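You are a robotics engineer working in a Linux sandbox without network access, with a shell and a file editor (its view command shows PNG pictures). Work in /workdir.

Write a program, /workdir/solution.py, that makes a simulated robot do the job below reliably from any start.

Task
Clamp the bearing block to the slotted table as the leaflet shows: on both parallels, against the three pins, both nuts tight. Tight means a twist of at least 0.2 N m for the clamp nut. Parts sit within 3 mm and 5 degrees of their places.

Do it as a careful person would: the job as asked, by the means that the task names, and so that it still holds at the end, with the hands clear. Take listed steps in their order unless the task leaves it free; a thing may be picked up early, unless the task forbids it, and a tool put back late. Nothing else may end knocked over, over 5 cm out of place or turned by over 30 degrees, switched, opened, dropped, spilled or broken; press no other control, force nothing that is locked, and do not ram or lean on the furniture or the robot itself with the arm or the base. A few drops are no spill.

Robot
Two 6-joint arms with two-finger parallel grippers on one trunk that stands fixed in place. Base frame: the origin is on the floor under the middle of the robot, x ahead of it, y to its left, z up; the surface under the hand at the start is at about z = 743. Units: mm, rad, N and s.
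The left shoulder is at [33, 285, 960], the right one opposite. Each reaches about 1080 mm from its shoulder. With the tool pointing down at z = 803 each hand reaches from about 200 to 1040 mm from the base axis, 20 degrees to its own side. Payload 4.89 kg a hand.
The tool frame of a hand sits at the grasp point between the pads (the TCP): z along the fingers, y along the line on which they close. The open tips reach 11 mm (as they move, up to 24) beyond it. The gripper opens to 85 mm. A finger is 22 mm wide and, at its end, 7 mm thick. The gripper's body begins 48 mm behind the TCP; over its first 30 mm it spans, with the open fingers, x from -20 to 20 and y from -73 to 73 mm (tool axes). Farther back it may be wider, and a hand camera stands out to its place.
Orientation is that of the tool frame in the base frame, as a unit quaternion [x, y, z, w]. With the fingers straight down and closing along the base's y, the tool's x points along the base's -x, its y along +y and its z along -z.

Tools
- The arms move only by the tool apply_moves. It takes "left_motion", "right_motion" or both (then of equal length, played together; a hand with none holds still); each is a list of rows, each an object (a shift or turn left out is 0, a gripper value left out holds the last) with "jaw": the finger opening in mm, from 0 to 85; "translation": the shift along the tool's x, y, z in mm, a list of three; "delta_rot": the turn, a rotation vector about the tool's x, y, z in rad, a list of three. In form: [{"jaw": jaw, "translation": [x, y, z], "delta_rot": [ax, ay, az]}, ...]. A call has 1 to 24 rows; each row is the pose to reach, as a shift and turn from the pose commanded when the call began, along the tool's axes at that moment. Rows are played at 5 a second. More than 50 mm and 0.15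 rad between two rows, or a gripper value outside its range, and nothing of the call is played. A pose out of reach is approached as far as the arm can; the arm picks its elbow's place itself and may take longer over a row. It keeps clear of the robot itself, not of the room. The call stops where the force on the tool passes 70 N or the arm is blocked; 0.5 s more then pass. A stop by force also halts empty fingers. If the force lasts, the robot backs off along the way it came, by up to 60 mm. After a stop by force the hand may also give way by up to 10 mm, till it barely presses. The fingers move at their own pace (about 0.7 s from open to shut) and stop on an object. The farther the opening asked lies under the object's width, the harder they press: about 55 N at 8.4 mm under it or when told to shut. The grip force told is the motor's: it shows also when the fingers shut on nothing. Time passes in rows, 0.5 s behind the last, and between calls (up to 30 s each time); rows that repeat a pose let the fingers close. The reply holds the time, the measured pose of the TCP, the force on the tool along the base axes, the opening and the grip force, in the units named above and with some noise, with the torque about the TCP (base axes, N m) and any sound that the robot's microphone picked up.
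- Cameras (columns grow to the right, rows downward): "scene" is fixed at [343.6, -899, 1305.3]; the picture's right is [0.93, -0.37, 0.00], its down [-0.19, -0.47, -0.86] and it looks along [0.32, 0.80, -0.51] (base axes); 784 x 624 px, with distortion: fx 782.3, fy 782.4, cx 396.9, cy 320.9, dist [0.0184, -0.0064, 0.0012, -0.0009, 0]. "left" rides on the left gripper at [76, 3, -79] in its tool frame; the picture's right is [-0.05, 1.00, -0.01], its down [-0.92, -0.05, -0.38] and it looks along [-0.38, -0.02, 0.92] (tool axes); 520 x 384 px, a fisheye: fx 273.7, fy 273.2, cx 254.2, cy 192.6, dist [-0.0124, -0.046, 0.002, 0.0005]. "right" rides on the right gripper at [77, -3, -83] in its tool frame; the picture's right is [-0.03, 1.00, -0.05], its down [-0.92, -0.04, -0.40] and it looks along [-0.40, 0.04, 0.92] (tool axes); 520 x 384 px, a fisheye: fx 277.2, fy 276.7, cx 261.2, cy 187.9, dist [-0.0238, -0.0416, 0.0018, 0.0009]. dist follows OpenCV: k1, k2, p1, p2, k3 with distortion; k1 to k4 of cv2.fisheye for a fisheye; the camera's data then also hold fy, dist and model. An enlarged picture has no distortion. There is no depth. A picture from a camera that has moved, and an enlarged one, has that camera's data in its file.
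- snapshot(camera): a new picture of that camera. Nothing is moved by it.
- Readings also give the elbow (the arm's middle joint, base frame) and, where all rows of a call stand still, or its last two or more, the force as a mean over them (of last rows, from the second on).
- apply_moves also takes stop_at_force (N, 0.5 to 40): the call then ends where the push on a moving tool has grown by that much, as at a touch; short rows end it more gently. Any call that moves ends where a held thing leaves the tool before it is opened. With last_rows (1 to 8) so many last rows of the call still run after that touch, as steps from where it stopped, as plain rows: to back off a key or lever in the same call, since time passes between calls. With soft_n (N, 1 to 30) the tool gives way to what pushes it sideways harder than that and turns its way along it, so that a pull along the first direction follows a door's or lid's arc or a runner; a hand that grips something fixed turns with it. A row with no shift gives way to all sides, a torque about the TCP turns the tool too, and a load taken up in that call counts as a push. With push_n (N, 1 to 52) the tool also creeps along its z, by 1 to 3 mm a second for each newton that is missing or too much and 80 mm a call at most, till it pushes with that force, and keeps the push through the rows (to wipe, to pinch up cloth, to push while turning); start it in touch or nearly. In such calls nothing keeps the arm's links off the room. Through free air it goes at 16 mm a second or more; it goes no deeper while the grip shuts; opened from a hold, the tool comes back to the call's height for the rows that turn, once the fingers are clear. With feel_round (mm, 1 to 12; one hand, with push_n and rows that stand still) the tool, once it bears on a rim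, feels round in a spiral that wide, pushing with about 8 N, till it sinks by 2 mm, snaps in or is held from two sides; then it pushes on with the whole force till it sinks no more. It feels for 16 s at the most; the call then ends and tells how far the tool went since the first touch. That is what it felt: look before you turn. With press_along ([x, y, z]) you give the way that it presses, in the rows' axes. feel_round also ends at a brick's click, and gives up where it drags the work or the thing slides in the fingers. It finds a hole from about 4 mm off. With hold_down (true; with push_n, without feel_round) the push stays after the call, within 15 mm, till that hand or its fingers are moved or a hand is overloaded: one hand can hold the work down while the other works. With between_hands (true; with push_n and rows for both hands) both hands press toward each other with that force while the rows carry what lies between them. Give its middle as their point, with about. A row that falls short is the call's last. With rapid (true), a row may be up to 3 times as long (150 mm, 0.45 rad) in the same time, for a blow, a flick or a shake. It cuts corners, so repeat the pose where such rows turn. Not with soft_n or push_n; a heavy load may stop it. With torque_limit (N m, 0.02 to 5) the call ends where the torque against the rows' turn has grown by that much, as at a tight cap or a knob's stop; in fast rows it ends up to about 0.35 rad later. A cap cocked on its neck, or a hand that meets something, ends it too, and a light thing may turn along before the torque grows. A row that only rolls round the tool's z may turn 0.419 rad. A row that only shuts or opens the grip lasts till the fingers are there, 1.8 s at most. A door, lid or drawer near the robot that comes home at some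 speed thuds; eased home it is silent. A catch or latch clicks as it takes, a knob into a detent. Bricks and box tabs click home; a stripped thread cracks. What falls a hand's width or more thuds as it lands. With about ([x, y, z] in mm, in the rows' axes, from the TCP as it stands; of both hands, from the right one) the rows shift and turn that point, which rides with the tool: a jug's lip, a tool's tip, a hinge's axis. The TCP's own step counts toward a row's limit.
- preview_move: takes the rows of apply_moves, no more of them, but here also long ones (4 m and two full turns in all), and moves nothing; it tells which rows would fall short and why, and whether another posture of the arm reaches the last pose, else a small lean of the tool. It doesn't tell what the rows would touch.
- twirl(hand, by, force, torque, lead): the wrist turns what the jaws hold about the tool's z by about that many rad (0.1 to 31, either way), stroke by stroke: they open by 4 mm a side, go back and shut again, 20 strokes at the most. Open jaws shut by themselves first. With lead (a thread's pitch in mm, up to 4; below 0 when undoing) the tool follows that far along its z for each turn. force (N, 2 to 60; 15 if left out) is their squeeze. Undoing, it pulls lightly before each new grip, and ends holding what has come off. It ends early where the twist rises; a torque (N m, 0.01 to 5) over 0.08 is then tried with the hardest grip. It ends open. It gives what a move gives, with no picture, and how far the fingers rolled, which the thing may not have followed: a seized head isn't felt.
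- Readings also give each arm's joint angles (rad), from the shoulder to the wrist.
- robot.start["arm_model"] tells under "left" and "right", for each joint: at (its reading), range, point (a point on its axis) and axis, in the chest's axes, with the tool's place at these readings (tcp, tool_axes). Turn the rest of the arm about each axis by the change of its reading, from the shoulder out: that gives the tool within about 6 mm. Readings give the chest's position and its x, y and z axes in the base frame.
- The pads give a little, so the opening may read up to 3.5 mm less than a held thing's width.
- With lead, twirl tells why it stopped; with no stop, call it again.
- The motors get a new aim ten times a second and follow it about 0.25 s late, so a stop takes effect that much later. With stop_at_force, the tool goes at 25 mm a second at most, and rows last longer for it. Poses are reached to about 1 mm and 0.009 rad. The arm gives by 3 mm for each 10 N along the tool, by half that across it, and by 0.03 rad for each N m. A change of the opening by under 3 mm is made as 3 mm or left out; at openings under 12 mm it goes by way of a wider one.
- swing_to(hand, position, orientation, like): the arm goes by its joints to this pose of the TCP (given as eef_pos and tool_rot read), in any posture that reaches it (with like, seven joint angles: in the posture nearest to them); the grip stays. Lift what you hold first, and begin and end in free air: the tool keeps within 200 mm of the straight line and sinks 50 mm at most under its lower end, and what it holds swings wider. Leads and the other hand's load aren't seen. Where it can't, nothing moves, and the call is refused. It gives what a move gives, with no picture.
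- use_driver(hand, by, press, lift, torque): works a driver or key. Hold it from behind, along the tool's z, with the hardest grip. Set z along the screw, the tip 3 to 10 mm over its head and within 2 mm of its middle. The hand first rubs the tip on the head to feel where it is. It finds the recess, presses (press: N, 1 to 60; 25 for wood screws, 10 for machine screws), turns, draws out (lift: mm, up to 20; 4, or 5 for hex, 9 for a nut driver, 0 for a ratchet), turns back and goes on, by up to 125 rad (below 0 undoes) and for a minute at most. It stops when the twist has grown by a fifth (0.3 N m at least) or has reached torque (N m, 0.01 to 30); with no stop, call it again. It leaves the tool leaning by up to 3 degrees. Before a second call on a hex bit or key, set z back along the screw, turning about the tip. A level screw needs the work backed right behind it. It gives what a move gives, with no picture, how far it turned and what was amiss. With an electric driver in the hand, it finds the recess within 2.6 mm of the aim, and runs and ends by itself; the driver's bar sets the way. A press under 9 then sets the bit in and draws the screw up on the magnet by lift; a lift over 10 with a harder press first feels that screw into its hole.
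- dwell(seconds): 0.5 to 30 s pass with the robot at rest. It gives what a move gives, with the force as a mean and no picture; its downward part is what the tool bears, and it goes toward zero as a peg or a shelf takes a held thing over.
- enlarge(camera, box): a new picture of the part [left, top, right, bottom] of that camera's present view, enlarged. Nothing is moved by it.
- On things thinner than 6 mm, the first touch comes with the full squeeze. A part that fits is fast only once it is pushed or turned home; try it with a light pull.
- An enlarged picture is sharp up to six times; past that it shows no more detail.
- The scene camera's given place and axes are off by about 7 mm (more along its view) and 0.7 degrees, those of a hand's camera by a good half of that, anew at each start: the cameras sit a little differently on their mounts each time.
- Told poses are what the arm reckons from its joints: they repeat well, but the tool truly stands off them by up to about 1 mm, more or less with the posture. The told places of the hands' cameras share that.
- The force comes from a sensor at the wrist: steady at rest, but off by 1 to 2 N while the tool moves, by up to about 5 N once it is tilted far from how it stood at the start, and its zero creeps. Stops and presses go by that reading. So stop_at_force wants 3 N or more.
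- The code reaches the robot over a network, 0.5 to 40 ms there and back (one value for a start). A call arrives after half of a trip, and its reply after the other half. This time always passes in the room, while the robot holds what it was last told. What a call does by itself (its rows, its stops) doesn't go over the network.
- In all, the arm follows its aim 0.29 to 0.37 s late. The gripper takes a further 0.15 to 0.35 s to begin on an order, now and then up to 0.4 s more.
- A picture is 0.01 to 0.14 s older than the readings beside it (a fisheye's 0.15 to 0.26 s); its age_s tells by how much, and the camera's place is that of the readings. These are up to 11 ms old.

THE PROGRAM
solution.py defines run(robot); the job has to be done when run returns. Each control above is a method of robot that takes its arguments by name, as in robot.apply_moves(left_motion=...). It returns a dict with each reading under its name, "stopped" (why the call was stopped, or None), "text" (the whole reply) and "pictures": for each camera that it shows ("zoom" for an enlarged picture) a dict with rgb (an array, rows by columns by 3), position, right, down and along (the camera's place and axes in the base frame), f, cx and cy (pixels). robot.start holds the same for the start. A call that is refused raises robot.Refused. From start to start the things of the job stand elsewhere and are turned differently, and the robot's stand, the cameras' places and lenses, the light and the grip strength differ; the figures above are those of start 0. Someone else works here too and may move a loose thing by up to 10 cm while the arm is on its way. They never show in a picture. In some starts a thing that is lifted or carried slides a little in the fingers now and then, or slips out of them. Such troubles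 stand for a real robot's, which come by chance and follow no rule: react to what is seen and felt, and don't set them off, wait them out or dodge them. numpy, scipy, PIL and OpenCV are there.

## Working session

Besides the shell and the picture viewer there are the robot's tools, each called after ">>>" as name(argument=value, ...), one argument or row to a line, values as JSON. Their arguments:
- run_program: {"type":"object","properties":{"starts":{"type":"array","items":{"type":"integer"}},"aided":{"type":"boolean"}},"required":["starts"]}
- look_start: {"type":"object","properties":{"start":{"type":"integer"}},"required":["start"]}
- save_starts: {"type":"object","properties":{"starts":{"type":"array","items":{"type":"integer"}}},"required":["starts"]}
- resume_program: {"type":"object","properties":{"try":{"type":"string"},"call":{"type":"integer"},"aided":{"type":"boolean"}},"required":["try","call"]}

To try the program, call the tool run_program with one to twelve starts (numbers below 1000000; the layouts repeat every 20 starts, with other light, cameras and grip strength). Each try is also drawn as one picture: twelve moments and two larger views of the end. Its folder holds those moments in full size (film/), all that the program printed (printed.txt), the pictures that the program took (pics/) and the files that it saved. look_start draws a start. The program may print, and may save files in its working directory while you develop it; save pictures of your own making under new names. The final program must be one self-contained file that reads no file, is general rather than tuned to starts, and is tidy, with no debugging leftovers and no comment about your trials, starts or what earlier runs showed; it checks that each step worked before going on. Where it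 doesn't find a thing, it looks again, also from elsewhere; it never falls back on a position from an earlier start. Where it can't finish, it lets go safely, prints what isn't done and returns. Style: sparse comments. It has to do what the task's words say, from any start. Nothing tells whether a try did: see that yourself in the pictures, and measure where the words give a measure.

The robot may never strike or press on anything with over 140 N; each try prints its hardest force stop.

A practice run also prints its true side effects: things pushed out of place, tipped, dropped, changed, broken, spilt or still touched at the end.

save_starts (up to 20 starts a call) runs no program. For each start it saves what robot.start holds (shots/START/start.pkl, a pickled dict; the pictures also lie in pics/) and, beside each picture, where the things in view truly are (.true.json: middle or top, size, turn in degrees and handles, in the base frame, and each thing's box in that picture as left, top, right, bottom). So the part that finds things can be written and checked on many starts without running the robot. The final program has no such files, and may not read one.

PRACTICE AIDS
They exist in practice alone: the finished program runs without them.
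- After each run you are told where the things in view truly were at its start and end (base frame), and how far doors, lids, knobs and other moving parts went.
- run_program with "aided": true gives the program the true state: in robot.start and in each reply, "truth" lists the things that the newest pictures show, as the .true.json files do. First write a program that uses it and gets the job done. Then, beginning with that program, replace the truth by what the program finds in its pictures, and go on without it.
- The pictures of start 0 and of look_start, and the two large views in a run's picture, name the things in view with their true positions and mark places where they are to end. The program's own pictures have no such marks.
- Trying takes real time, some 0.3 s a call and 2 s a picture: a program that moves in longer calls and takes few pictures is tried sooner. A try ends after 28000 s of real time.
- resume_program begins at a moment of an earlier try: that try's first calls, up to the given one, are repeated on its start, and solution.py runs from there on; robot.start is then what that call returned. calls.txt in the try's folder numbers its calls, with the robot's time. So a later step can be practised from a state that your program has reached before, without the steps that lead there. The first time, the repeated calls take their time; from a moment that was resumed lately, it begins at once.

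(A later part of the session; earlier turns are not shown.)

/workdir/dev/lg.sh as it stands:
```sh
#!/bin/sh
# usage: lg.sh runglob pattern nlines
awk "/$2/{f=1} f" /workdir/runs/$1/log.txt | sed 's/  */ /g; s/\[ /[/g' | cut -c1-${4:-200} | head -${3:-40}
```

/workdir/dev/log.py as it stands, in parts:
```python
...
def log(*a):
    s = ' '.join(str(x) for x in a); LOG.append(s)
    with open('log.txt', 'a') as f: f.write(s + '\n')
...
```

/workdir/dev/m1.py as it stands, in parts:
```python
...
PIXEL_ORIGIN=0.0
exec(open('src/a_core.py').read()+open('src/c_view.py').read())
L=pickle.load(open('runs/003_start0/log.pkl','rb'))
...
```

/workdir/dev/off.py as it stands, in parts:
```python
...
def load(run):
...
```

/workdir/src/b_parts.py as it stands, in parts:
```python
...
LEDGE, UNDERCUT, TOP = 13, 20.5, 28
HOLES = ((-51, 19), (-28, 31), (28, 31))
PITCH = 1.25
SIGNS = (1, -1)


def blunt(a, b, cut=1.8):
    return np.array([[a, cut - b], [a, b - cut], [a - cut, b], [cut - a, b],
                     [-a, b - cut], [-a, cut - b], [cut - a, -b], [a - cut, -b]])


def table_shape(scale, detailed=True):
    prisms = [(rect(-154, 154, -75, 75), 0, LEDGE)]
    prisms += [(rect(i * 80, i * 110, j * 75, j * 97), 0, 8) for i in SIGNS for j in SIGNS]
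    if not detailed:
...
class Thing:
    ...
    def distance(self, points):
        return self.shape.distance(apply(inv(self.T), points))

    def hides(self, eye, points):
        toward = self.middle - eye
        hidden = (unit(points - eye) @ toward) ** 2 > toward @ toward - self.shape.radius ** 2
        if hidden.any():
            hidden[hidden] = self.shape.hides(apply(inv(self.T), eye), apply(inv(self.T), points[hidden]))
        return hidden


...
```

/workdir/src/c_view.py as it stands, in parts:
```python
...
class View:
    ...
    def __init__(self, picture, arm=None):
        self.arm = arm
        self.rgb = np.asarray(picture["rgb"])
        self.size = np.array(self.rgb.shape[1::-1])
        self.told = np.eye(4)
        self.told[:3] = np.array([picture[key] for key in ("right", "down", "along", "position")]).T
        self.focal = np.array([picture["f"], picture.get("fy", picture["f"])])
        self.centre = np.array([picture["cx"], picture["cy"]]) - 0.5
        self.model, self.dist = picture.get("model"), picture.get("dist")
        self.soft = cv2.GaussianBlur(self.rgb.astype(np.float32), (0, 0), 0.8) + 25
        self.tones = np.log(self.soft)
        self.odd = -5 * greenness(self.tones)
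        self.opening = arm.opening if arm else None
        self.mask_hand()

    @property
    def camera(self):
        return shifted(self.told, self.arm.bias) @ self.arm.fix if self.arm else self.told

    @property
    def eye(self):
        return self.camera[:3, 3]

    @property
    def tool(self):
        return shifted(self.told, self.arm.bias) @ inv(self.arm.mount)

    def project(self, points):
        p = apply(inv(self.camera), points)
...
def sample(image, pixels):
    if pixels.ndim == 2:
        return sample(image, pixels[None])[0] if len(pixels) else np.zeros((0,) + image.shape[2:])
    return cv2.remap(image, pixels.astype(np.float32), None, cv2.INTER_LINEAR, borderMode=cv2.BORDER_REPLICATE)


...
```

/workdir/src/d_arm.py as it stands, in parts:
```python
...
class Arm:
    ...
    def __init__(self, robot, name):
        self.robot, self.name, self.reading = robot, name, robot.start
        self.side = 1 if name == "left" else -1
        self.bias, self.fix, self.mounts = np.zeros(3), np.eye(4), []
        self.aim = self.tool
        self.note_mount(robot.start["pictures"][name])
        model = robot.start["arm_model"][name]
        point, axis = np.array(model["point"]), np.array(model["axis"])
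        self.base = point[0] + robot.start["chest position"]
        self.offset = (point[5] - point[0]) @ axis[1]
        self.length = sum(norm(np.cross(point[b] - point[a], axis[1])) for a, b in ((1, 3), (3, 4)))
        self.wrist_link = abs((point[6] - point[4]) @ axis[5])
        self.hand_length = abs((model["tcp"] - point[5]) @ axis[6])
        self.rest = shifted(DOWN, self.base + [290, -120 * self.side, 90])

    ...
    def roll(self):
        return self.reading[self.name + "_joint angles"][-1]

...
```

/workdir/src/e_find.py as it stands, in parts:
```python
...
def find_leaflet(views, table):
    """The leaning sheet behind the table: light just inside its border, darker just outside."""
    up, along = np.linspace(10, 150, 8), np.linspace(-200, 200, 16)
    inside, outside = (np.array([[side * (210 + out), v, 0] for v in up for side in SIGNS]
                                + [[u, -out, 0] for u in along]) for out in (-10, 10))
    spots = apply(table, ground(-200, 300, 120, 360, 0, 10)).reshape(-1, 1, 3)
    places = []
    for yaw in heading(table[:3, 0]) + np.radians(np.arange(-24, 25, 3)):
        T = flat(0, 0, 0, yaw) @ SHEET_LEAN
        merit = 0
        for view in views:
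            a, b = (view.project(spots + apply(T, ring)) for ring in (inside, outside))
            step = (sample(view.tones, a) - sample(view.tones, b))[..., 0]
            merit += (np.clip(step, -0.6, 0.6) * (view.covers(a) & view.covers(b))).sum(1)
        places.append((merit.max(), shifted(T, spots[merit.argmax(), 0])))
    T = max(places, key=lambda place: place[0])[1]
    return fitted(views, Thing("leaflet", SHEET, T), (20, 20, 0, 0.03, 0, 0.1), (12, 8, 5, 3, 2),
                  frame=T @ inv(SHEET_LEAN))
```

View /workdir/v/a.png

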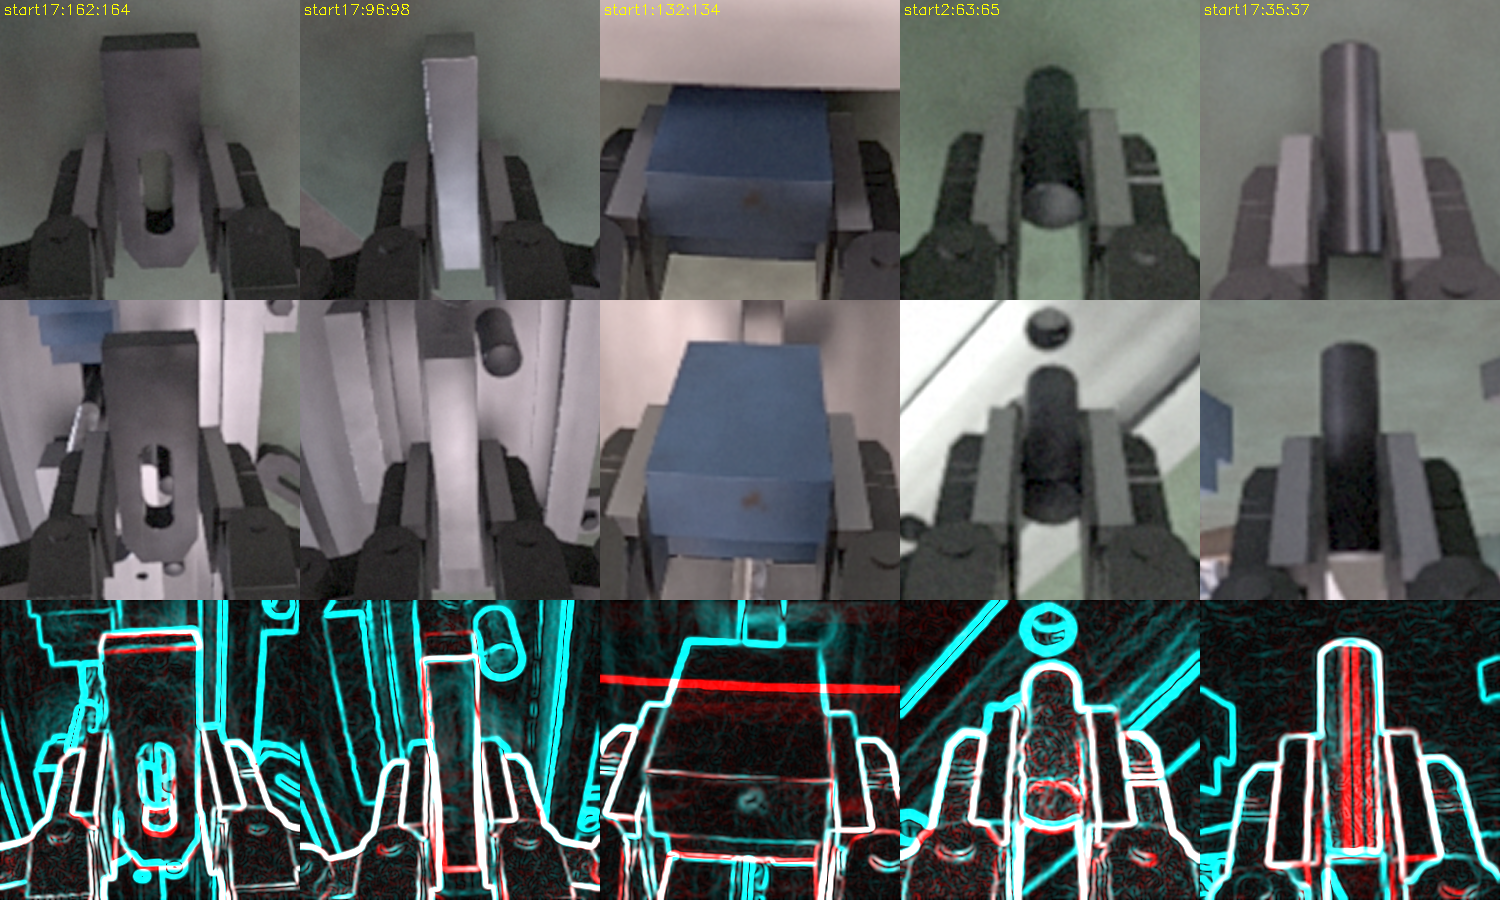

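```bash
cd /workdir && sh dev/lg.sh 011_start1 'TAKE nut' 140 150 | sed 's/set_jaw<set_nut/J/; s/screw<set_nut/S/; s/set_nut<fill/N/; s/screw<tighten/T/; s/{.torque_limit.: 0.25}/TL/'
```

```text
TAKE nut right cost 0 [302.9 35.8 7.5] -> [68.5 0.0 79.2] lean 0/0 open 46/46 t=662
#409 take<take r [303.1 36.5 133.9] F [0.9 0.7 0.8] M-0.05 o 45.4 
#410 take<take r 7 [303.2 36.4 51.4] F [0.4 0.6 1.4] M-0.04 o 45.4 
 fit160 locate nut d [0.7 0.4 0.0] r [0.0 0.0 -0.0] score 0.97 at [303.7 36.2 7.5]
#412 take<take r 7 [304.1 36.4 28.6] F [0.6 0.4 1.4] M-0.03 o 45.4 
 fit161 locate nut d [-0.1 -0.3 0.0] r [0.0 0.0 -0.0] score 0.98 at [303.5 35.9 7.5]
#414 set_jaw<take r [304.2 36.4 28.8] F [0.5 0.4 1.8] M-0.03 o 29.4 
 fit162 in_hand nut d [-0.1 -0.1 0.0] r [0.0 0.0 0.0] score 1.00 at 
 fit163 in_hand nut d [-1.2 -0.1 1.7] r [0.0 -2.0 0.0] score 1.00 at 
#416 lift<fill r 30 [304.3 36.7 50.9] F [0.3 0.1 0.2] M-0.05 o 29.4 
#417 sight<aim_at_bolt r [60.3 -24.0 128.6] F [0.1 0.3 0.1] M-0.03 o 29.4 
 fit164 in_hand nut d [-1.0 -0.1 1.5] r [0.0 -2.5 -0.0] score 0.93 at 
 HOLD nut slid 0.3
 fit165 sight table d [0.5 0.5 0.0] r [0.0 0.0 -0.2] score 0.82 at 
 fit166 locate bolt d [0.8 -0.2 0.0] r [0.0 0.0 -0.0] score 0.43 at [69.1 0.3 50.4]
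#419 aim_at_bolt<set_nut r [70.2 0.6 129.6] F [0.3 0.5 0.4] M-0.03 o 29.4 
#420 lower<set_nut r 6 [69.7 0.6 119.2] F [0.5 0.2 0.8] M-0.02 o 29.4 
#421 lower<set_nut r 6 [69.7 0.5 114.2] F [0.8 0.8 2.0] M-0.03 o 29.4 TOUCH
#422 S r TL [69.8 1.0 113.6] F [-1.8 0.3 1.3] M-0.03 o 29.4 
#423 S r TL [69.8 0.5 113.4] F [-2.5 1.5 0.9] M-0.03 o 29.4 
#424 N r 4 [70.0 0.1 113.8] F [0.2 0.5 -0.5] M-0.04 o 29.4 TOUCH
#425 N r 15 [68.3 0.3 113.4] F [-2.7 0.0 0.9] M-0.05 o 29.4 
#426 J r [68.7 1.1 113.5] F [0.6 0.2 1.0] M-0.05 o 38.4 
#427 N r [68.6 1.0 113.5] F [0.5 0.0 0.9] M-0.04 o 38.4 
#428 S r [68.6 1.5 113.5] F [0.2 0.3 0.8] M-0.04 o 38.4 
#429 J r [68.6 1.4 113.6] F [0.1 0.2 1.1] M-0.04 o 30.1 
#430 S r TL [68.6 1.3 112.5] F [-0.8 0.7 1.0] M-0.01 o 30.1 
#431 J r [68.7 1.7 112.6] F [0.0 0.3 1.0] M-0.04 o 38.4 
#432 N r [68.7 1.7 112.6] F [0.4 0.6 0.6] M-0.03 o 38.4 
#433 S r [68.5 1.8 112.2] F [0.3 0.6 0.9] M-0.04 o 38.4 
#434 J r [68.5 1.8 112.2] F [0.4 0.7 0.8] M-0.05 o 30.1 
#435 S r TL [68.6 0.8 111.1] F [-0.9 0.7 1.2] M-0.02 o 30.1 
#436 J r [68.7 1.8 111.3] F [-0.1 0.5 1.7] M-0.04 o 38.7 
#437 N r [68.7 1.8 111.3] F [-0.3 0.5 1.5] M-0.04 o 38.7 
#438 S r [68.6 1.8 111.2] F [-0.1 0.8 1.1] M-0.04 o 38.7 
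#439 J r [68.6 1.8 111.3] F [0.2 0.9 1.5] M-0.03 o 30.1 
#440 S r TL [68.7 1.0 110.2] F [-0.8 0.9 1.2] M-0.03 o 30.1 
#441 J r [68.7 1.0 110.2] F [0.3 0.7 1.2] M-0.05 o 38.4 
#442 N r [68.7 1.0 110.2] F [0.3 0.3 0.5] M-0.04 o 38.4 
#443 S r [68.6 1.8 109.6] F [-0.2 0.3 0.7] M-0.04 o 38.4 
#444 J r [68.6 1.8 109.6] F [0.1 0.5 1.1] M-0.05 o 29.4 
#445 S r TL [68.7 1.2 108.5] F [-0.3 0.7 1.1] M-0.03 o 29.4 
#446 J r [68.7 1.2 108.5] F [0.4 0.8 0.9] M-0.03 o 38.4 
#447 N r [68.7 1.2 108.5] F [0.0 0.4 0.8] M-0.02 o 38.4 
#448 S r [68.6 1.5 108.3] F [-0.1 0.4 0.9] M-0.05 o 38.4 
#449 J r [68.5 1.4 108.4] F [-0.2 0.4 1.4] M-0.04 o 29.4 
#450 S r TL [66.7 0.4 108.3] F [-1.6 1.2 1.4] M-0.23 o 29.4 TWIST
#451 T r [66.6 0.6 108.3] F [3.2 -0.1 0.9] M0.21 o 29.4 
#452 T r [66.6 0.8 108.3] F [-1.3 1.1 3.0] M0.33 o 29.4 
#453 T r [66.7 0.9 108.3] F [-4.9 1.7 5.4] M0.39 o 30.1 
#454 T r [66.7 0.9 108.2] F [5.1 -1.6 1.1] M0.25 o 30.1 
#455 T r [66.6 1.3 107.8] F [2.9 -0.3 1.0] M0.28 o 30.1 
#456 T r [66.7 1.4 107.7] F [7.8 -2.3 1.3] M0.51 o 30.1 
#457 T r [66.7 1.5 107.6] F [1.7 0.0 3.5] M0.79 o 30.1 
#458 set_jaw<let_go r [66.9 0.4 107.4] F [-0.2 1.0 1.0] M-0.03 o 46.4 
#459 let_go<fill r [66.7 0.4 140.6] F [0.1 0.7 0.7] M-0.06 o 46.4 
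 fit167 locate nut d [1.9 -1.3 0.0] r [0.0 0.0 -0.0] score 0.94 at [68.2 -0.3 86.7]
PLACED nut [-0.2 -0.3] s0.94
TAKE nut left cost 7 [-360.8 -89.8 7.5] -> [-68.5 0.0 79.2] lean 0/0 open 46/46 t=778
#461 use<take r [166.2 -319.2 308.2] F [0.1 0.8 1.1] M-0.04 o 46.4 
#462 take<take l [-360.5 -90.7 131.7] F [-0.2 -0.6 0.1] M-0.01 o 46.1 
#463 take<take l 7 [-361.4 -90.6 50.5] F [0.5 -0.7 0.3] M0.01 o 46.1 
 fit168 locate nut d [-0.2 0.6 0.0] r [0.0 0.0 -0.0] score 0.93 at [-361.1 -89.2 7.5]
#465 take<take l 7 [-361.4 -89.3 28.3] F [-0.2 0.0 0.7] M-0.01 o 46.1 
 fit169 locate nut d [0.5 0.0 0.0] r [0.0 0.0 -0.0] score 0.96 at [-360.6 -89.2 7.5]
#467 set_jaw<take l [-361.4 -89.3 28.4] F [0.1 0.1 0.4] M0.00 o 30.1 
 fit170 in_hand nut d [0.2 0.6 -0.0] r [0.0 -0.0 0.0] score 0.99 at 
 fit171 in_hand nut d [-0.9 0.1 1.2] r [-0.0 -1.7 0.0] score 1.00 at 
#469 lift<fill l 30 [-361.1 -89.4 50.5] F [-0.5 -0.1 -0.3] M-0.03 o 30.1 
#470 sight<aim_at_bolt l [-61.8 -24.9 128.3] F [-0.1 -0.5 -0.2] M0.00 o 30.1 
 fit172 in_hand nut d [-1.0 0.1 1.0] r [0.0 1.5 0.0] score 0.95 at 
 HOLD nut slid 1.1
 fit173 sight table d [0.0 -0.6 0.0] r [0.0 0.0 0.1] score 0.81 at 
 fit174 locate bolt d [1.0 -0.4 0.0] r [0.0 0.0 0.2] score 0.84 at [-68.5 -0.2 50.4]
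#472 aim_at_bolt<set_nut l [-68.9 -0.2 128.8] F [-0.7 -0.2 0.2] M-0.02 o 30.1 
#473 lower<set_nut l 6 [-68.8 -0.5 118.7] F [-0.1 -0.4 -0.3] M0.00 o 30.1 
#474 lower<set_nut l 6 [-69.6 -0.2 113.7] F [0.0 -0.6 0.5] M-0.02 o 30.1 TOUCH
#475 S l TL [-69.5 -0.5 113.6] F [-1.2 0.2 -0.1] M0.00 o 30.1 
#476 N l 4 [-69.0 -0.2 114.0] F [-1.2 -0.4 -0.6] M0.00 o 30.1 TOUCH
#477 N l 15 [-68.9 -0.3 113.6] F [-0.4 -0.1 -1.2] M-0.01 o 30.1 
#478 J l [-68.8 0.6 114.0] F [0.3 -0.7 -0.2] M-0.01 o 38.7 
#479 N l [-68.9 -0.8 113.7] F [-0.1 0.2 0.0] M0.00 o 38.7 
#480 S l [-69.8 0.2 113.3] F [-0.5 0.0 0.6] M-0.02 o 38.7 
 TEXT left hand out of reach, approached as far as the arm can: row 4 (row 4: joint 6 at its end (1 is at the shoulder); short by 1.0 mm and 0.14 rad)
#481 J l [-69.7 0.2 113.6] F [-0.6 0.3 0.8] M-0.01 o 29.4 
#482 S l TL [-70.6 0.6 113.7] F [-0.9 -0.2 0.7] M-0.01 o 29.4 
 TEXT left hand out of reach, approached as far as the arm can: row 1 (row 1: joint 6 at its end (1 is at the shoulder); short by 1.0 mm and 0.209 rad
#483 J l [-70.6 0.6 113.7] F [-0.8 0.1 0.6] M-0.01 o 38.7 
#484 N l [-71.9 0.4 113.6] F [-0.8 -0.3 -0.3] M-0.01 o 38.7 
 TEXT left hand out of reach, approached as far as the arm can: row 1 (row 1: joint 6 at its end (1 is at the shoulder); short by 1.0 mm and 0.105 rad
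#485 S l [-72.7 1.3 113.7] F [-0.5 -0.3 0.0] M-0.01 o 38.7 
 TEXT left hand out of reach, approached as far as the arm can: row 1 (row 1: joint 6 at its end (1 is at the shoulder); short by 1.0 mm and 0.384 rad
#486 J l [-72.7 1.4 113.8] F [-0.7 -0.3 0.1] M-0.01 o 29.4 
#487 S l TL [-72.7 1.4 113.8] F [-0.7 -0.1 -0.1] M-0.01 o 29.4 
 TEXT left hand out of reach, approached as far as the arm can: row 1 (row 1: joint 6 at its end (1 is at the shoulder); short by 1.0 mm and 0.209 rad
#488 J l [-73.9 1.4 113.9] F [-0.4 0.0 0.0] M-0.02 o 38.7 
#489 N l [-74.6 1.7 113.7] F [-0.2 -0.7 -0.2] M-0.01 o 38.7 
 TEXT left hand out of reach, approached as far as the arm can: row 1 (row 1: joint 6 at its end (1 is at the shoulder); short by 1.0 mm and 0.105 rad
#490 S l [-74.7 1.8 113.8] F [-0.4 -0.5 -0.5] M-0.01 o 38.7 
 TEXT left hand out of reach, approached as far as the arm can: row 1 (row 1: joint 6 at its end (1 is at the shoulder); short by 1.0 mm and 0.384 rad
#491 J l [-74.7 1.8 113.9] F [-0.5 -0.2 -0.2] M-0.01 o 29.4 
#492 S l TL [-76.0 1.7 114.1] F [-0.4 -0.6 -0.2] M-0.02 o 29.4 
 TEXT left hand out of reach, approached as far as the arm can: row 1 (row 1: joint 6 at its end (1 is at the shoulder); short by 1.0 mm and 0.209 rad
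#493 J l [-76.0 1.7 114.1] F [-0.5 -0.6 -0.2] M-0.02 o 38.7 
#494 N l [-77.2 2.9 114.0] F [-0.3 -0.4 -0.2] M0.00 o 38.7 
 TEXT left hand out of reach, approached as far as the arm can: row 1 (row 1: joint 6 at its end (1 is at the shoulder); short by 1.0 mm and 0.105 rad
#495 S l [-77.9 3.0 114.0] F [-0.5 -0.1 0.1] M-0.01 o 38.7 
 TEXT left hand out of reach, approached as far as the arm can: row 1 (row 1: joint 6 at its end (1 is at the shoulder); short by 1.0 mm and 0.401 rad
#496 J l [-77.8 2.9 114.1] F [-0.3 -0.4 0.0] M-0.01 o 30.1 
#497 S l TL [-77.8 2.9 114.1] F [-0.6 -0.5 0.4] M-0.01 o 30.1 
 TEXT left hand out of reach, approached as far as the arm can: row 1 (row 1: joint 6 at its end (1 is at the shoulder); short by 1.0 mm and 0.209 rad
#498 J l [-78.8 3.0 114.0] F [0.0 -0.3 0.3] M-0.01 o 38.7 
#499 N l [-78.8 3.0 114.1] F [-0.4 -0.4 0.6] M-0.01 o 38.7 
 TEXT left hand out of reach, approached as far as the arm can: row 1 (row 1: joint 6 at its end (1 is at the shoulder); short by 1.0 mm and 0.105 rad
#500 S l [-80.0 4.0 113.9] F [-0.3 -0.5 0.4] M-0.02 o 38.7 
 TEXT left hand out of reach, approached as far as the arm can: row 1 (row 1: joint 6 at its end (1 is at the shoulder); short by 1.0 mm and 0.384 rad
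#501 J l [-80.0 4.0 114.0] F [-0.4 -0.8 0.8] M-0.01 o 30.1 
#502 S l TL [-80.8 4.2 114.1] F [-1.0 -0.6 2.5] M-0.01 o 30.1 
 TEXT left hand out of reach, approached as far as the arm can: row 1 (row 1: joint 6 at its end (1 is at the shoulder); short by 1.0 mm and 0.209 rad
#503 J l [-80.9 4.1 113.8] F [-0.4 -0.4 -0.6] M-0.01 o 38.7 
#504 N l [-82.0 4.1 114.2] F [-0.5 -0.1 -0.1] M0.01 o 38.7 
 TEXT left hand out of reach, approached as far as the arm can: row 1 (row 1: joint 6 at its end (1 is at the shoulder); short by 1.0 mm and 0.105 rad
#505 S l [-82.1 4.1 114.1] F [-0.6 -0.2 0.0] M0.00 o 38.7 
 TEXT left hand out of reach, approached as far as the arm can: row 1 (row 1: joint 6 at its end (1 is at the shoulder); short by 1.0 mm and 0.384 rad
#506 J l [-83.0 4.4 114.2] F [0.1 -0.2 0.9] M0.00 o 30.1 
#507 S l TL [-83.0 4.4 114.2] F [0.4 -0.2 0.4] M-0.01 o 30.1 
 TEXT left hand out of reach, approached as far as the arm can: row 1 (row 1: joint 6 at its end (1 is at the shoulder); short by 1.0 mm and 0.209 rad
#508 J l [-83.0 5.0 113.5] F [-0.3 -0.5 0.2] M-0.02 o 38.7 
#509 N l [-83.9 5.2 113.6] F [-0.3 -0.1 0.2] M-0.02 o 38.7 
 TEXT left hand out of reach, approached as far as the arm can: row 1 (row 1: joint 6 at its end (1 is at the shoulder); short by 1.0 mm and 0.105 rad
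#510 S l [-85.1 5.4 113.8] F [-0.2 0.0 0.1] M-0.01 o 38.7 
 TEXT left hand out of reach, approached as far as the arm can: row 1 (row 1: joint 6 at its end (1 is at the shoulder); short by 1.0 mm and 0.384 rad
#511 J l [-85.0 5.4 114.3] F [-0.4 -1.1 1.0] M0.00 o 30.1 
#512 S l TL [-85.2 5.4 114.3] F [-0.7 -2.2 1.8] M0.01 o 30.1 
 TEXT left hand out of reach, approached as far as the arm can: row 1 (row 1: joint 6 at its end (1 is at the shoulder); short by 1.0 mm and 0.209 rad
#513 J l [-85.5 5.6 113.3] F [-0.1 -0.3 0.0] M-0.02 o 38.7 
#514 N l [-86.5 5.5 113.4] F [0.4 -0.4 0.1] M-0.01 o 38.7 
 TEXT left hand out of reach, approached as far as the arm can: row 1 (row 1: joint 6 at its end (1 is at the shoulder); short by 1.0 mm and 0.105 rad
#515 S l [-87.5 5.8 113.5] F [0.2 -0.1 0.5] M-0.01 o 38.7 
 TEXT left hand out of reach, approached as far as the arm can: row 1 (row 1: joint 6 at its end (1 is at the shoulder); short by 1.0 mm and 0.384 rad
```

```bash
cd /workdir && grep -n "joint 6 at its end" runs/011_start1/log.txt | head -2 | cut -c1-900; grep -c "joint 6 at its end" runs/*/log.txt; cat > /tmp/q.py <<'EOF'
import pickle,numpy as np
np.set_printoptions(suppress=True,precision=3,linewidth=150)
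d=pickle.load(open('/workdir/runs/011_start1/dev.pkl','rb'))
for n in ('left','right'):
    m=d['start']['arm_model'][n]
    for k in m: print(n,k,np.array(m[k]).round(3).tolist())
print(d['start']['text'])
EOF
python3 /tmp/q.py; sed -n '478,482p' runs/011_start1/calls.txt | cut -c1-300
```

```text
583:     TEXT left hand out of reach, approached as far as the arm can: row 4 (row 4: joint 6 at its end (1 is at the shoulder); short by 1.0 mm and 0.14 rad)
586:     TEXT left hand out of reach, approached as far as the arm can: row 1 (row 1: joint 6 at its end (1 is at the shoulder); short by 1.0 mm and 0.209 rad)
runs/007_start12/log.txt:0
runs/008_start0/log.txt:0
runs/008_start12/log.txt:0
runs/008_start19/log.txt:0
runs/011_start1/log.txt:41
runs/011_start17/log.txt:28
runs/011_start18/log.txt:38
runs/011_start2/log.txt:0
runs/011_start7/log.txt:0
runs/011_start8/log.txt:0
left at [0.471, 0.346, 0.0, 1.408, 1.753, 1.571, 0.471]
left range [[-2.967, 2.967], [-1.658, 1.955], [0.0, 0.0], [0.035, 2.862], [-1.152, 4.765], [-2.967, 2.967], [-3.054, 3.054]]
left point [[60.0, 420.0, 0.0], [-2.6, 297.0, 0.0], [-2.6, 297.0, 0.0], [185.3, 348.4, 399.8], [528.8, 173.6, 328.5], [471.2, 60.4, 328.5], [560.3, 15.1, 228.4]]
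left axis [[0.0, 0.0, -1.0], [0.454, 0.891, 0.0], [0.0, 0.0, 0.0], [0.454, 0.891, 0.0], [-0.454, -0.891, 0.0], [0.891, -0.454, -0.001], [0.001, -0.0, 1.0]]
478 903.3 s apply_moves
479 904.1 s apply_moves
480 905.6 s apply_moves
481 907.5 s apply_moves
482 908.3 s apply_movesTraceback (most recent call last):
  File "/tmp/q.py", line 6, in <module>
    for k in m: print(n,k,np.array(m[k]).round(3).tolist())
                          ~~~~~~~~~~~~~~~~~~~~^^^
numpy._core._exceptions._UFuncOutputCastingError: Cannot cast ufunc 'multiply' output from dtype('float64') to dtype('bool') with casting rule 'same_kind'
```

```bash
cd /workdir && tail -5 runs/011_start8/calls.txt; cat runs/011_start8/printed.txt | tail; ls -la --time-style=full-iso runs/011_start8 runs/011_start8/pics | grep -v "^total" | (head -12; tail -3); ls -la --time-style=full-iso runs/011_start*/printed.txt; python3 - <<'EOF'
import pickle,numpy as np
d=pickle.load(open('/workdir/runs/011_start1/dev.pkl','rb'))
for n in ('left','right'):
    m=d['start']['arm_model'][n]; print(list(m)); print(m['axis'][6],m['tool_axes'])
print(d['start'].get('text'))
EOF
```

```text
246 444.9 s snapshot
247 446.8 s apply_moves
248 446.8 s snapshot
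249 448.9 s apply_moves
250 454.5 s apply_moves
the pin has slid in the fingers
the pin has slid in the fingers
the pin has slid in the fingers
the pin has slid in the fingers
the bolt has slid in the fingers
a part slipped out of the fingers
runs/011_start8:
drwxr-xr-x  4 agent agent    4096 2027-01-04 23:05:58.784255512 +0000 .
drwxr-xr-x 31 agent agent    4096 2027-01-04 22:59:14.716240743 +0000 ..
-rw-r--r--  1 agent agent    5556 1970-01-01 00:00:00.000000000 +0000 calls.txt
drwxr-xr-x  2 agent agent    4096 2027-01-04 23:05:58.763521253 +0000 film
-rw-r--r--  1 agent agent 1131631 1970-01-01 00:00:00.000000000 +0000 film.png
-rw-r--r--  1 agent agent   20742 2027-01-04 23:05:33.584254591 +0000 log.txt
drwxr-xr-x  2 agent agent   12288 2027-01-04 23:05:30.642412389 +0000 pics
-rw-r--r--  1 agent agent     195 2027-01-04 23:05:07.808095650 +0000 printed.txt
-rw-r--r--  1 agent agent   77853 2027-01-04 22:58:31.381051459 +0000 solution.py

runs/011_start8/pics:
-rw-r--r-- 1 agent agent 314563 1970-01-01 00:00:00.000000000 +0000 284_left.png
-rw-r--r-- 1 agent agent    274 1970-01-01 00:00:00.000000000 +0000 286_left.json
-rw-r--r-- 1 agent agent 313434 1970-01-01 00:00:00.000000000 +0000 286_left.png
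-rw-r--r-- 1 agent agent 1853 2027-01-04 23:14:24.473888090 +0000 runs/011_start1/printed.txt
-rw-r--r-- 1 agent agent  689 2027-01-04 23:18:35.176283157 +0000 runs/011_start17/printed.txt
-rw-r--r-- 1 agent agent  477 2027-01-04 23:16:19.496278198 +0000 runs/011_start18/printed.txt
-rw-r--r-- 1 agent agent  349 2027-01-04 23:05:44.108254975 +0000 runs/011_start2/printed.txt
-rw-r--r-- 1 agent agent  292 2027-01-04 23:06:48.612257333 +0000 runs/011_start7/printed.txt
-rw-r--r-- 1 agent agent  195 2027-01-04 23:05:07.808095650 +0000 runs/011_start8/printed.txt
['at', 'range', 'point', 'axis', 'slides', 'tcp', 'tool_axes']
[0.0009, -0.0005, 1.0] [[-1.0, -0.0005, 0.0009], [-0.0005, 1.0, 0.0005], [-0.0009, 0.0005, -1.0]]
['at', 'range', 'point', 'axis', 'slides', 'tcp', 'tool_axes']
[0.0016, -0.0018, -1.0] [[-1.0, 0.001, -0.0016], [0.001, 1.0, -0.0018], [0.0016, -0.0018, -1.0]]
time: 0.0
left_eef_pos: [560.2, 15.2, 1046.4]
left_tool_rot: [0.0, 1.0, 0.0, -0.001]
left_force: [0.0, 0.0, 0.0]
left_torque: [0.0, 0.0, 0.0]
left_opening: 85.1
left_grasp_force: 0.0
left_joint angles: [0.471, 0.346, 0.0, 1.408, 1.752, 1.571, 0.471]
left_elbow: [185.1, 348.1, 1360.0]
right_eef_pos: [495.4, -358.2, 1056.2]
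right_tool_rot: [0.001, 1.0, -0.001, 0.001]
right_force: [0.0, 0.0, 0.0]
right_torque: [0.0, 0.0, 0.0]
right_opening: 85.1
right_grasp_force: 0.1
right_joint angles: [-0.168, -0.154, 0.0, 1.936, 1.784, 1.573, -0.168]
right_elbow: [-3.2, -402.0, 1380.2]
chest position: [0.1, 0.2, 959.9]
chest axes: [[1.0, 0.0002, 0.0], [-0.0002, 1.0, 0.0], [0.0, 0.0, 1.0]]
```

View /workdir/runs/011_start8/film.png

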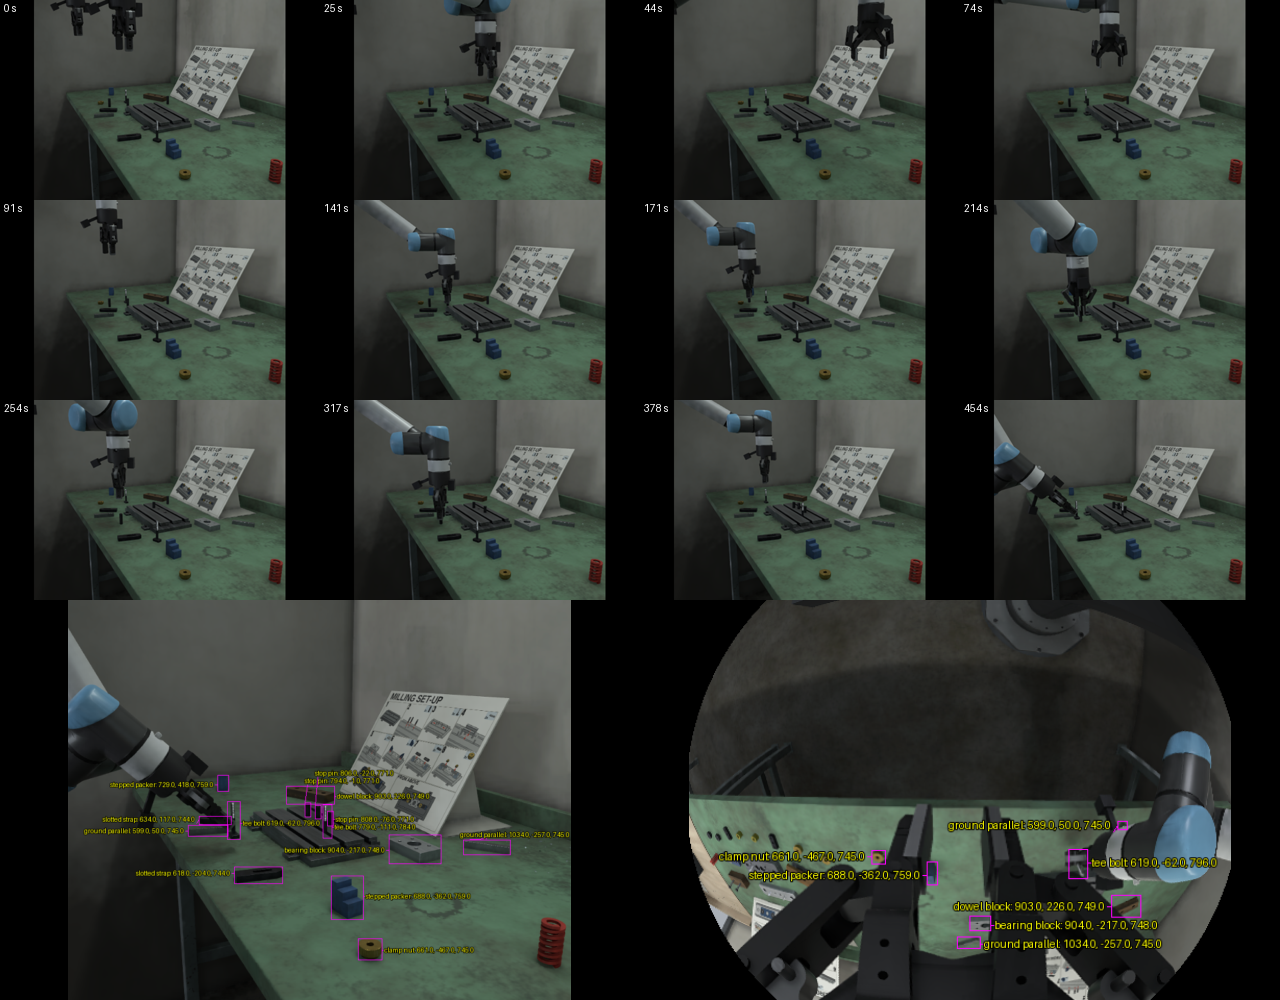

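```bash
cd /workdir && (dmesg 2>/dev/null | grep -i -E "oom|killed" | tail -3; cat /sys/fs/cgroup/memory.events 2>/dev/null; free -m); for r in runs/008* runs/011*; do echo $r takes $(grep -c '^TAKE' $r/log.txt); grep -E "SLIPPED|^DETECT" $r/log.txt | sed 's/  */ /g; s/\[ /[/g' | tail -n +2 | sed 's/scale.*yaw [-0-9.]*//; s/F \[.*M//' | cut -c1-170; done
```

```text
               total        used        free      shared  buff/cache   available
Mem:            3983         336        3126          13         743        3647
Swap:              0           0           0
runs/008_start0 takes 15
#196 take<take r 30 [234.2 94.3 45.0] F [-0.1 0.0 -0.4] o 41.7 stopped in row 7 SLIPPED
DETECT  block [224 97 10] up1.0 0.94; strap [335 15 6] up1.0 0.96
#324 take<take l 30 [-420.1 -24.5 48.3] F [0.0 -1.0 0.1] o 0.0 stopped in row 7 SLIPPED
runs/008_start12 takes 8
DETECT  packer [211 74 22] up1.0 0.87
runs/008_start19 takes 14
runs/011_start1 takes 22
#328 sight<set_down r [49.9 83.8 146.0] -0.04 o 0.0 stopped in row 9 SLIPPED
DETECT  packer [34 107 24] up1.0 0.78
runs/011_start17 takes 34
#142 sight<set_pin l [-62.8 122.8 150.5] 0.01 o 0.0 stopped in row 4 SLIPPED
DETECT  strap [17 113 6] up1.0 0.79; pin [-104 135 6] up0.0 0.91
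#276 sight<set_down l [49.0 -169.1 130.0] 0.02 o 0.0 stopped in row 5 SLIPPED
DETECT  parallel [-38 -107 7] up1.0 0.75; parallel [67 -196 7] up1.0 0.85
#537 screw<set_nut l {'torque_limit': 0.25} [-54.8 -2.8 118.6] 0.01 o 0.0 stopped in row 2 SLIPPED
DETECT  
runs/011_start18 takes 24
runs/011_start2 takes 10
#78 sight<set_pin l [-68.2 20.9 155.5] -0.01 o 0.0 stopped in row 13 SLIPPED
DETECT  packer [-191 15 23] up1.0 0.83
runs/011_start7 takes 13
runs/011_start8 takes 11
#229 sight<set_bolt l [-142.3 -0.4 105.7] 0.01 o 0.0 stopped in row 16 SLIPPED
DETECT  bolt [-187 48 6] up-0.1 0.73
```

```bash
cd /workdir && cp -r src src_011
python3 - <<'EOF'
from dev.ed import *
# parts
sub('b_parts.py','''SIGNS = (1, -1)

''','''SIGNS = (1, -1)
# The leaflet's steps, and where the foot of each part belongs.
STEPS = {"pin": [(x, y, LEDGE) for x, y in HOLES],
         "bolt": [(64 * i, 0, LEDGE) for i in SIGNS],
         "parallel": [(0, 16 * i, TOP) for i in SIGNS],
         "block": [(0, 0, 42)],
         "packer": [(105 * i, 0, TOP) for i in SIGNS],
         "strap": [(72 * i, 0, 62) for i in SIGNS],
         "nut": [(64 * i, 0, 74) for i in SIGNS]}

''','''    def hides(self, eye, points):
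        toward''','''    def overlaps(self, other, depth=1.0):
        return min(self.distance(other.points).min(), other.distance(self.points).min()) < -depth

    def hides(self, eye, points):
        toward''')
# views
sub('c_view.py','''        self.tones = np.log(self.soft)
''','','''    @property
    def camera(self):''','''    @property
    def tones(self):
        return np.log(self.soft)

    @property
    def camera(self):''','''        self.size = np.array(self.rgb.shape[1::-1])
''','')
sub('e_find.py','step = (sample(view.tones, a) - sample(view.tones, b))[..., 0]','step = np.log(sample(view.soft, a) / sample(view.soft, b))[..., 0]')
sub('d_arm.py','''        return self.reading[self.name + "_joint angles"][-1]''','''        return self.roll_sign * self.reading[self.name + "_joint angles"][-1]''',
'''        self.rest = ''','''        self.roll_sign = np.sign(axis[6] @ self.aim[:3, 2])
        self.rest = ''')
EOF
grep -n "\.size\b" src/*.py; grep -n "truly\|true" runs/008_start19/printed.txt | head -3; ls runs/008_start19/pics | head -4; ls shots/0 shots/0/pics
```

```text
000_left.json
000_left.png
000_right.json
000_right.png
shots/0:
pics
start.pkl

shots/0/pics:
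000_left.json
000_left.png
000_left.true.json
000_right.json
000_right.png
000_right.true.json
000_scene.json
000_scene.png
000_scene.true.json
```

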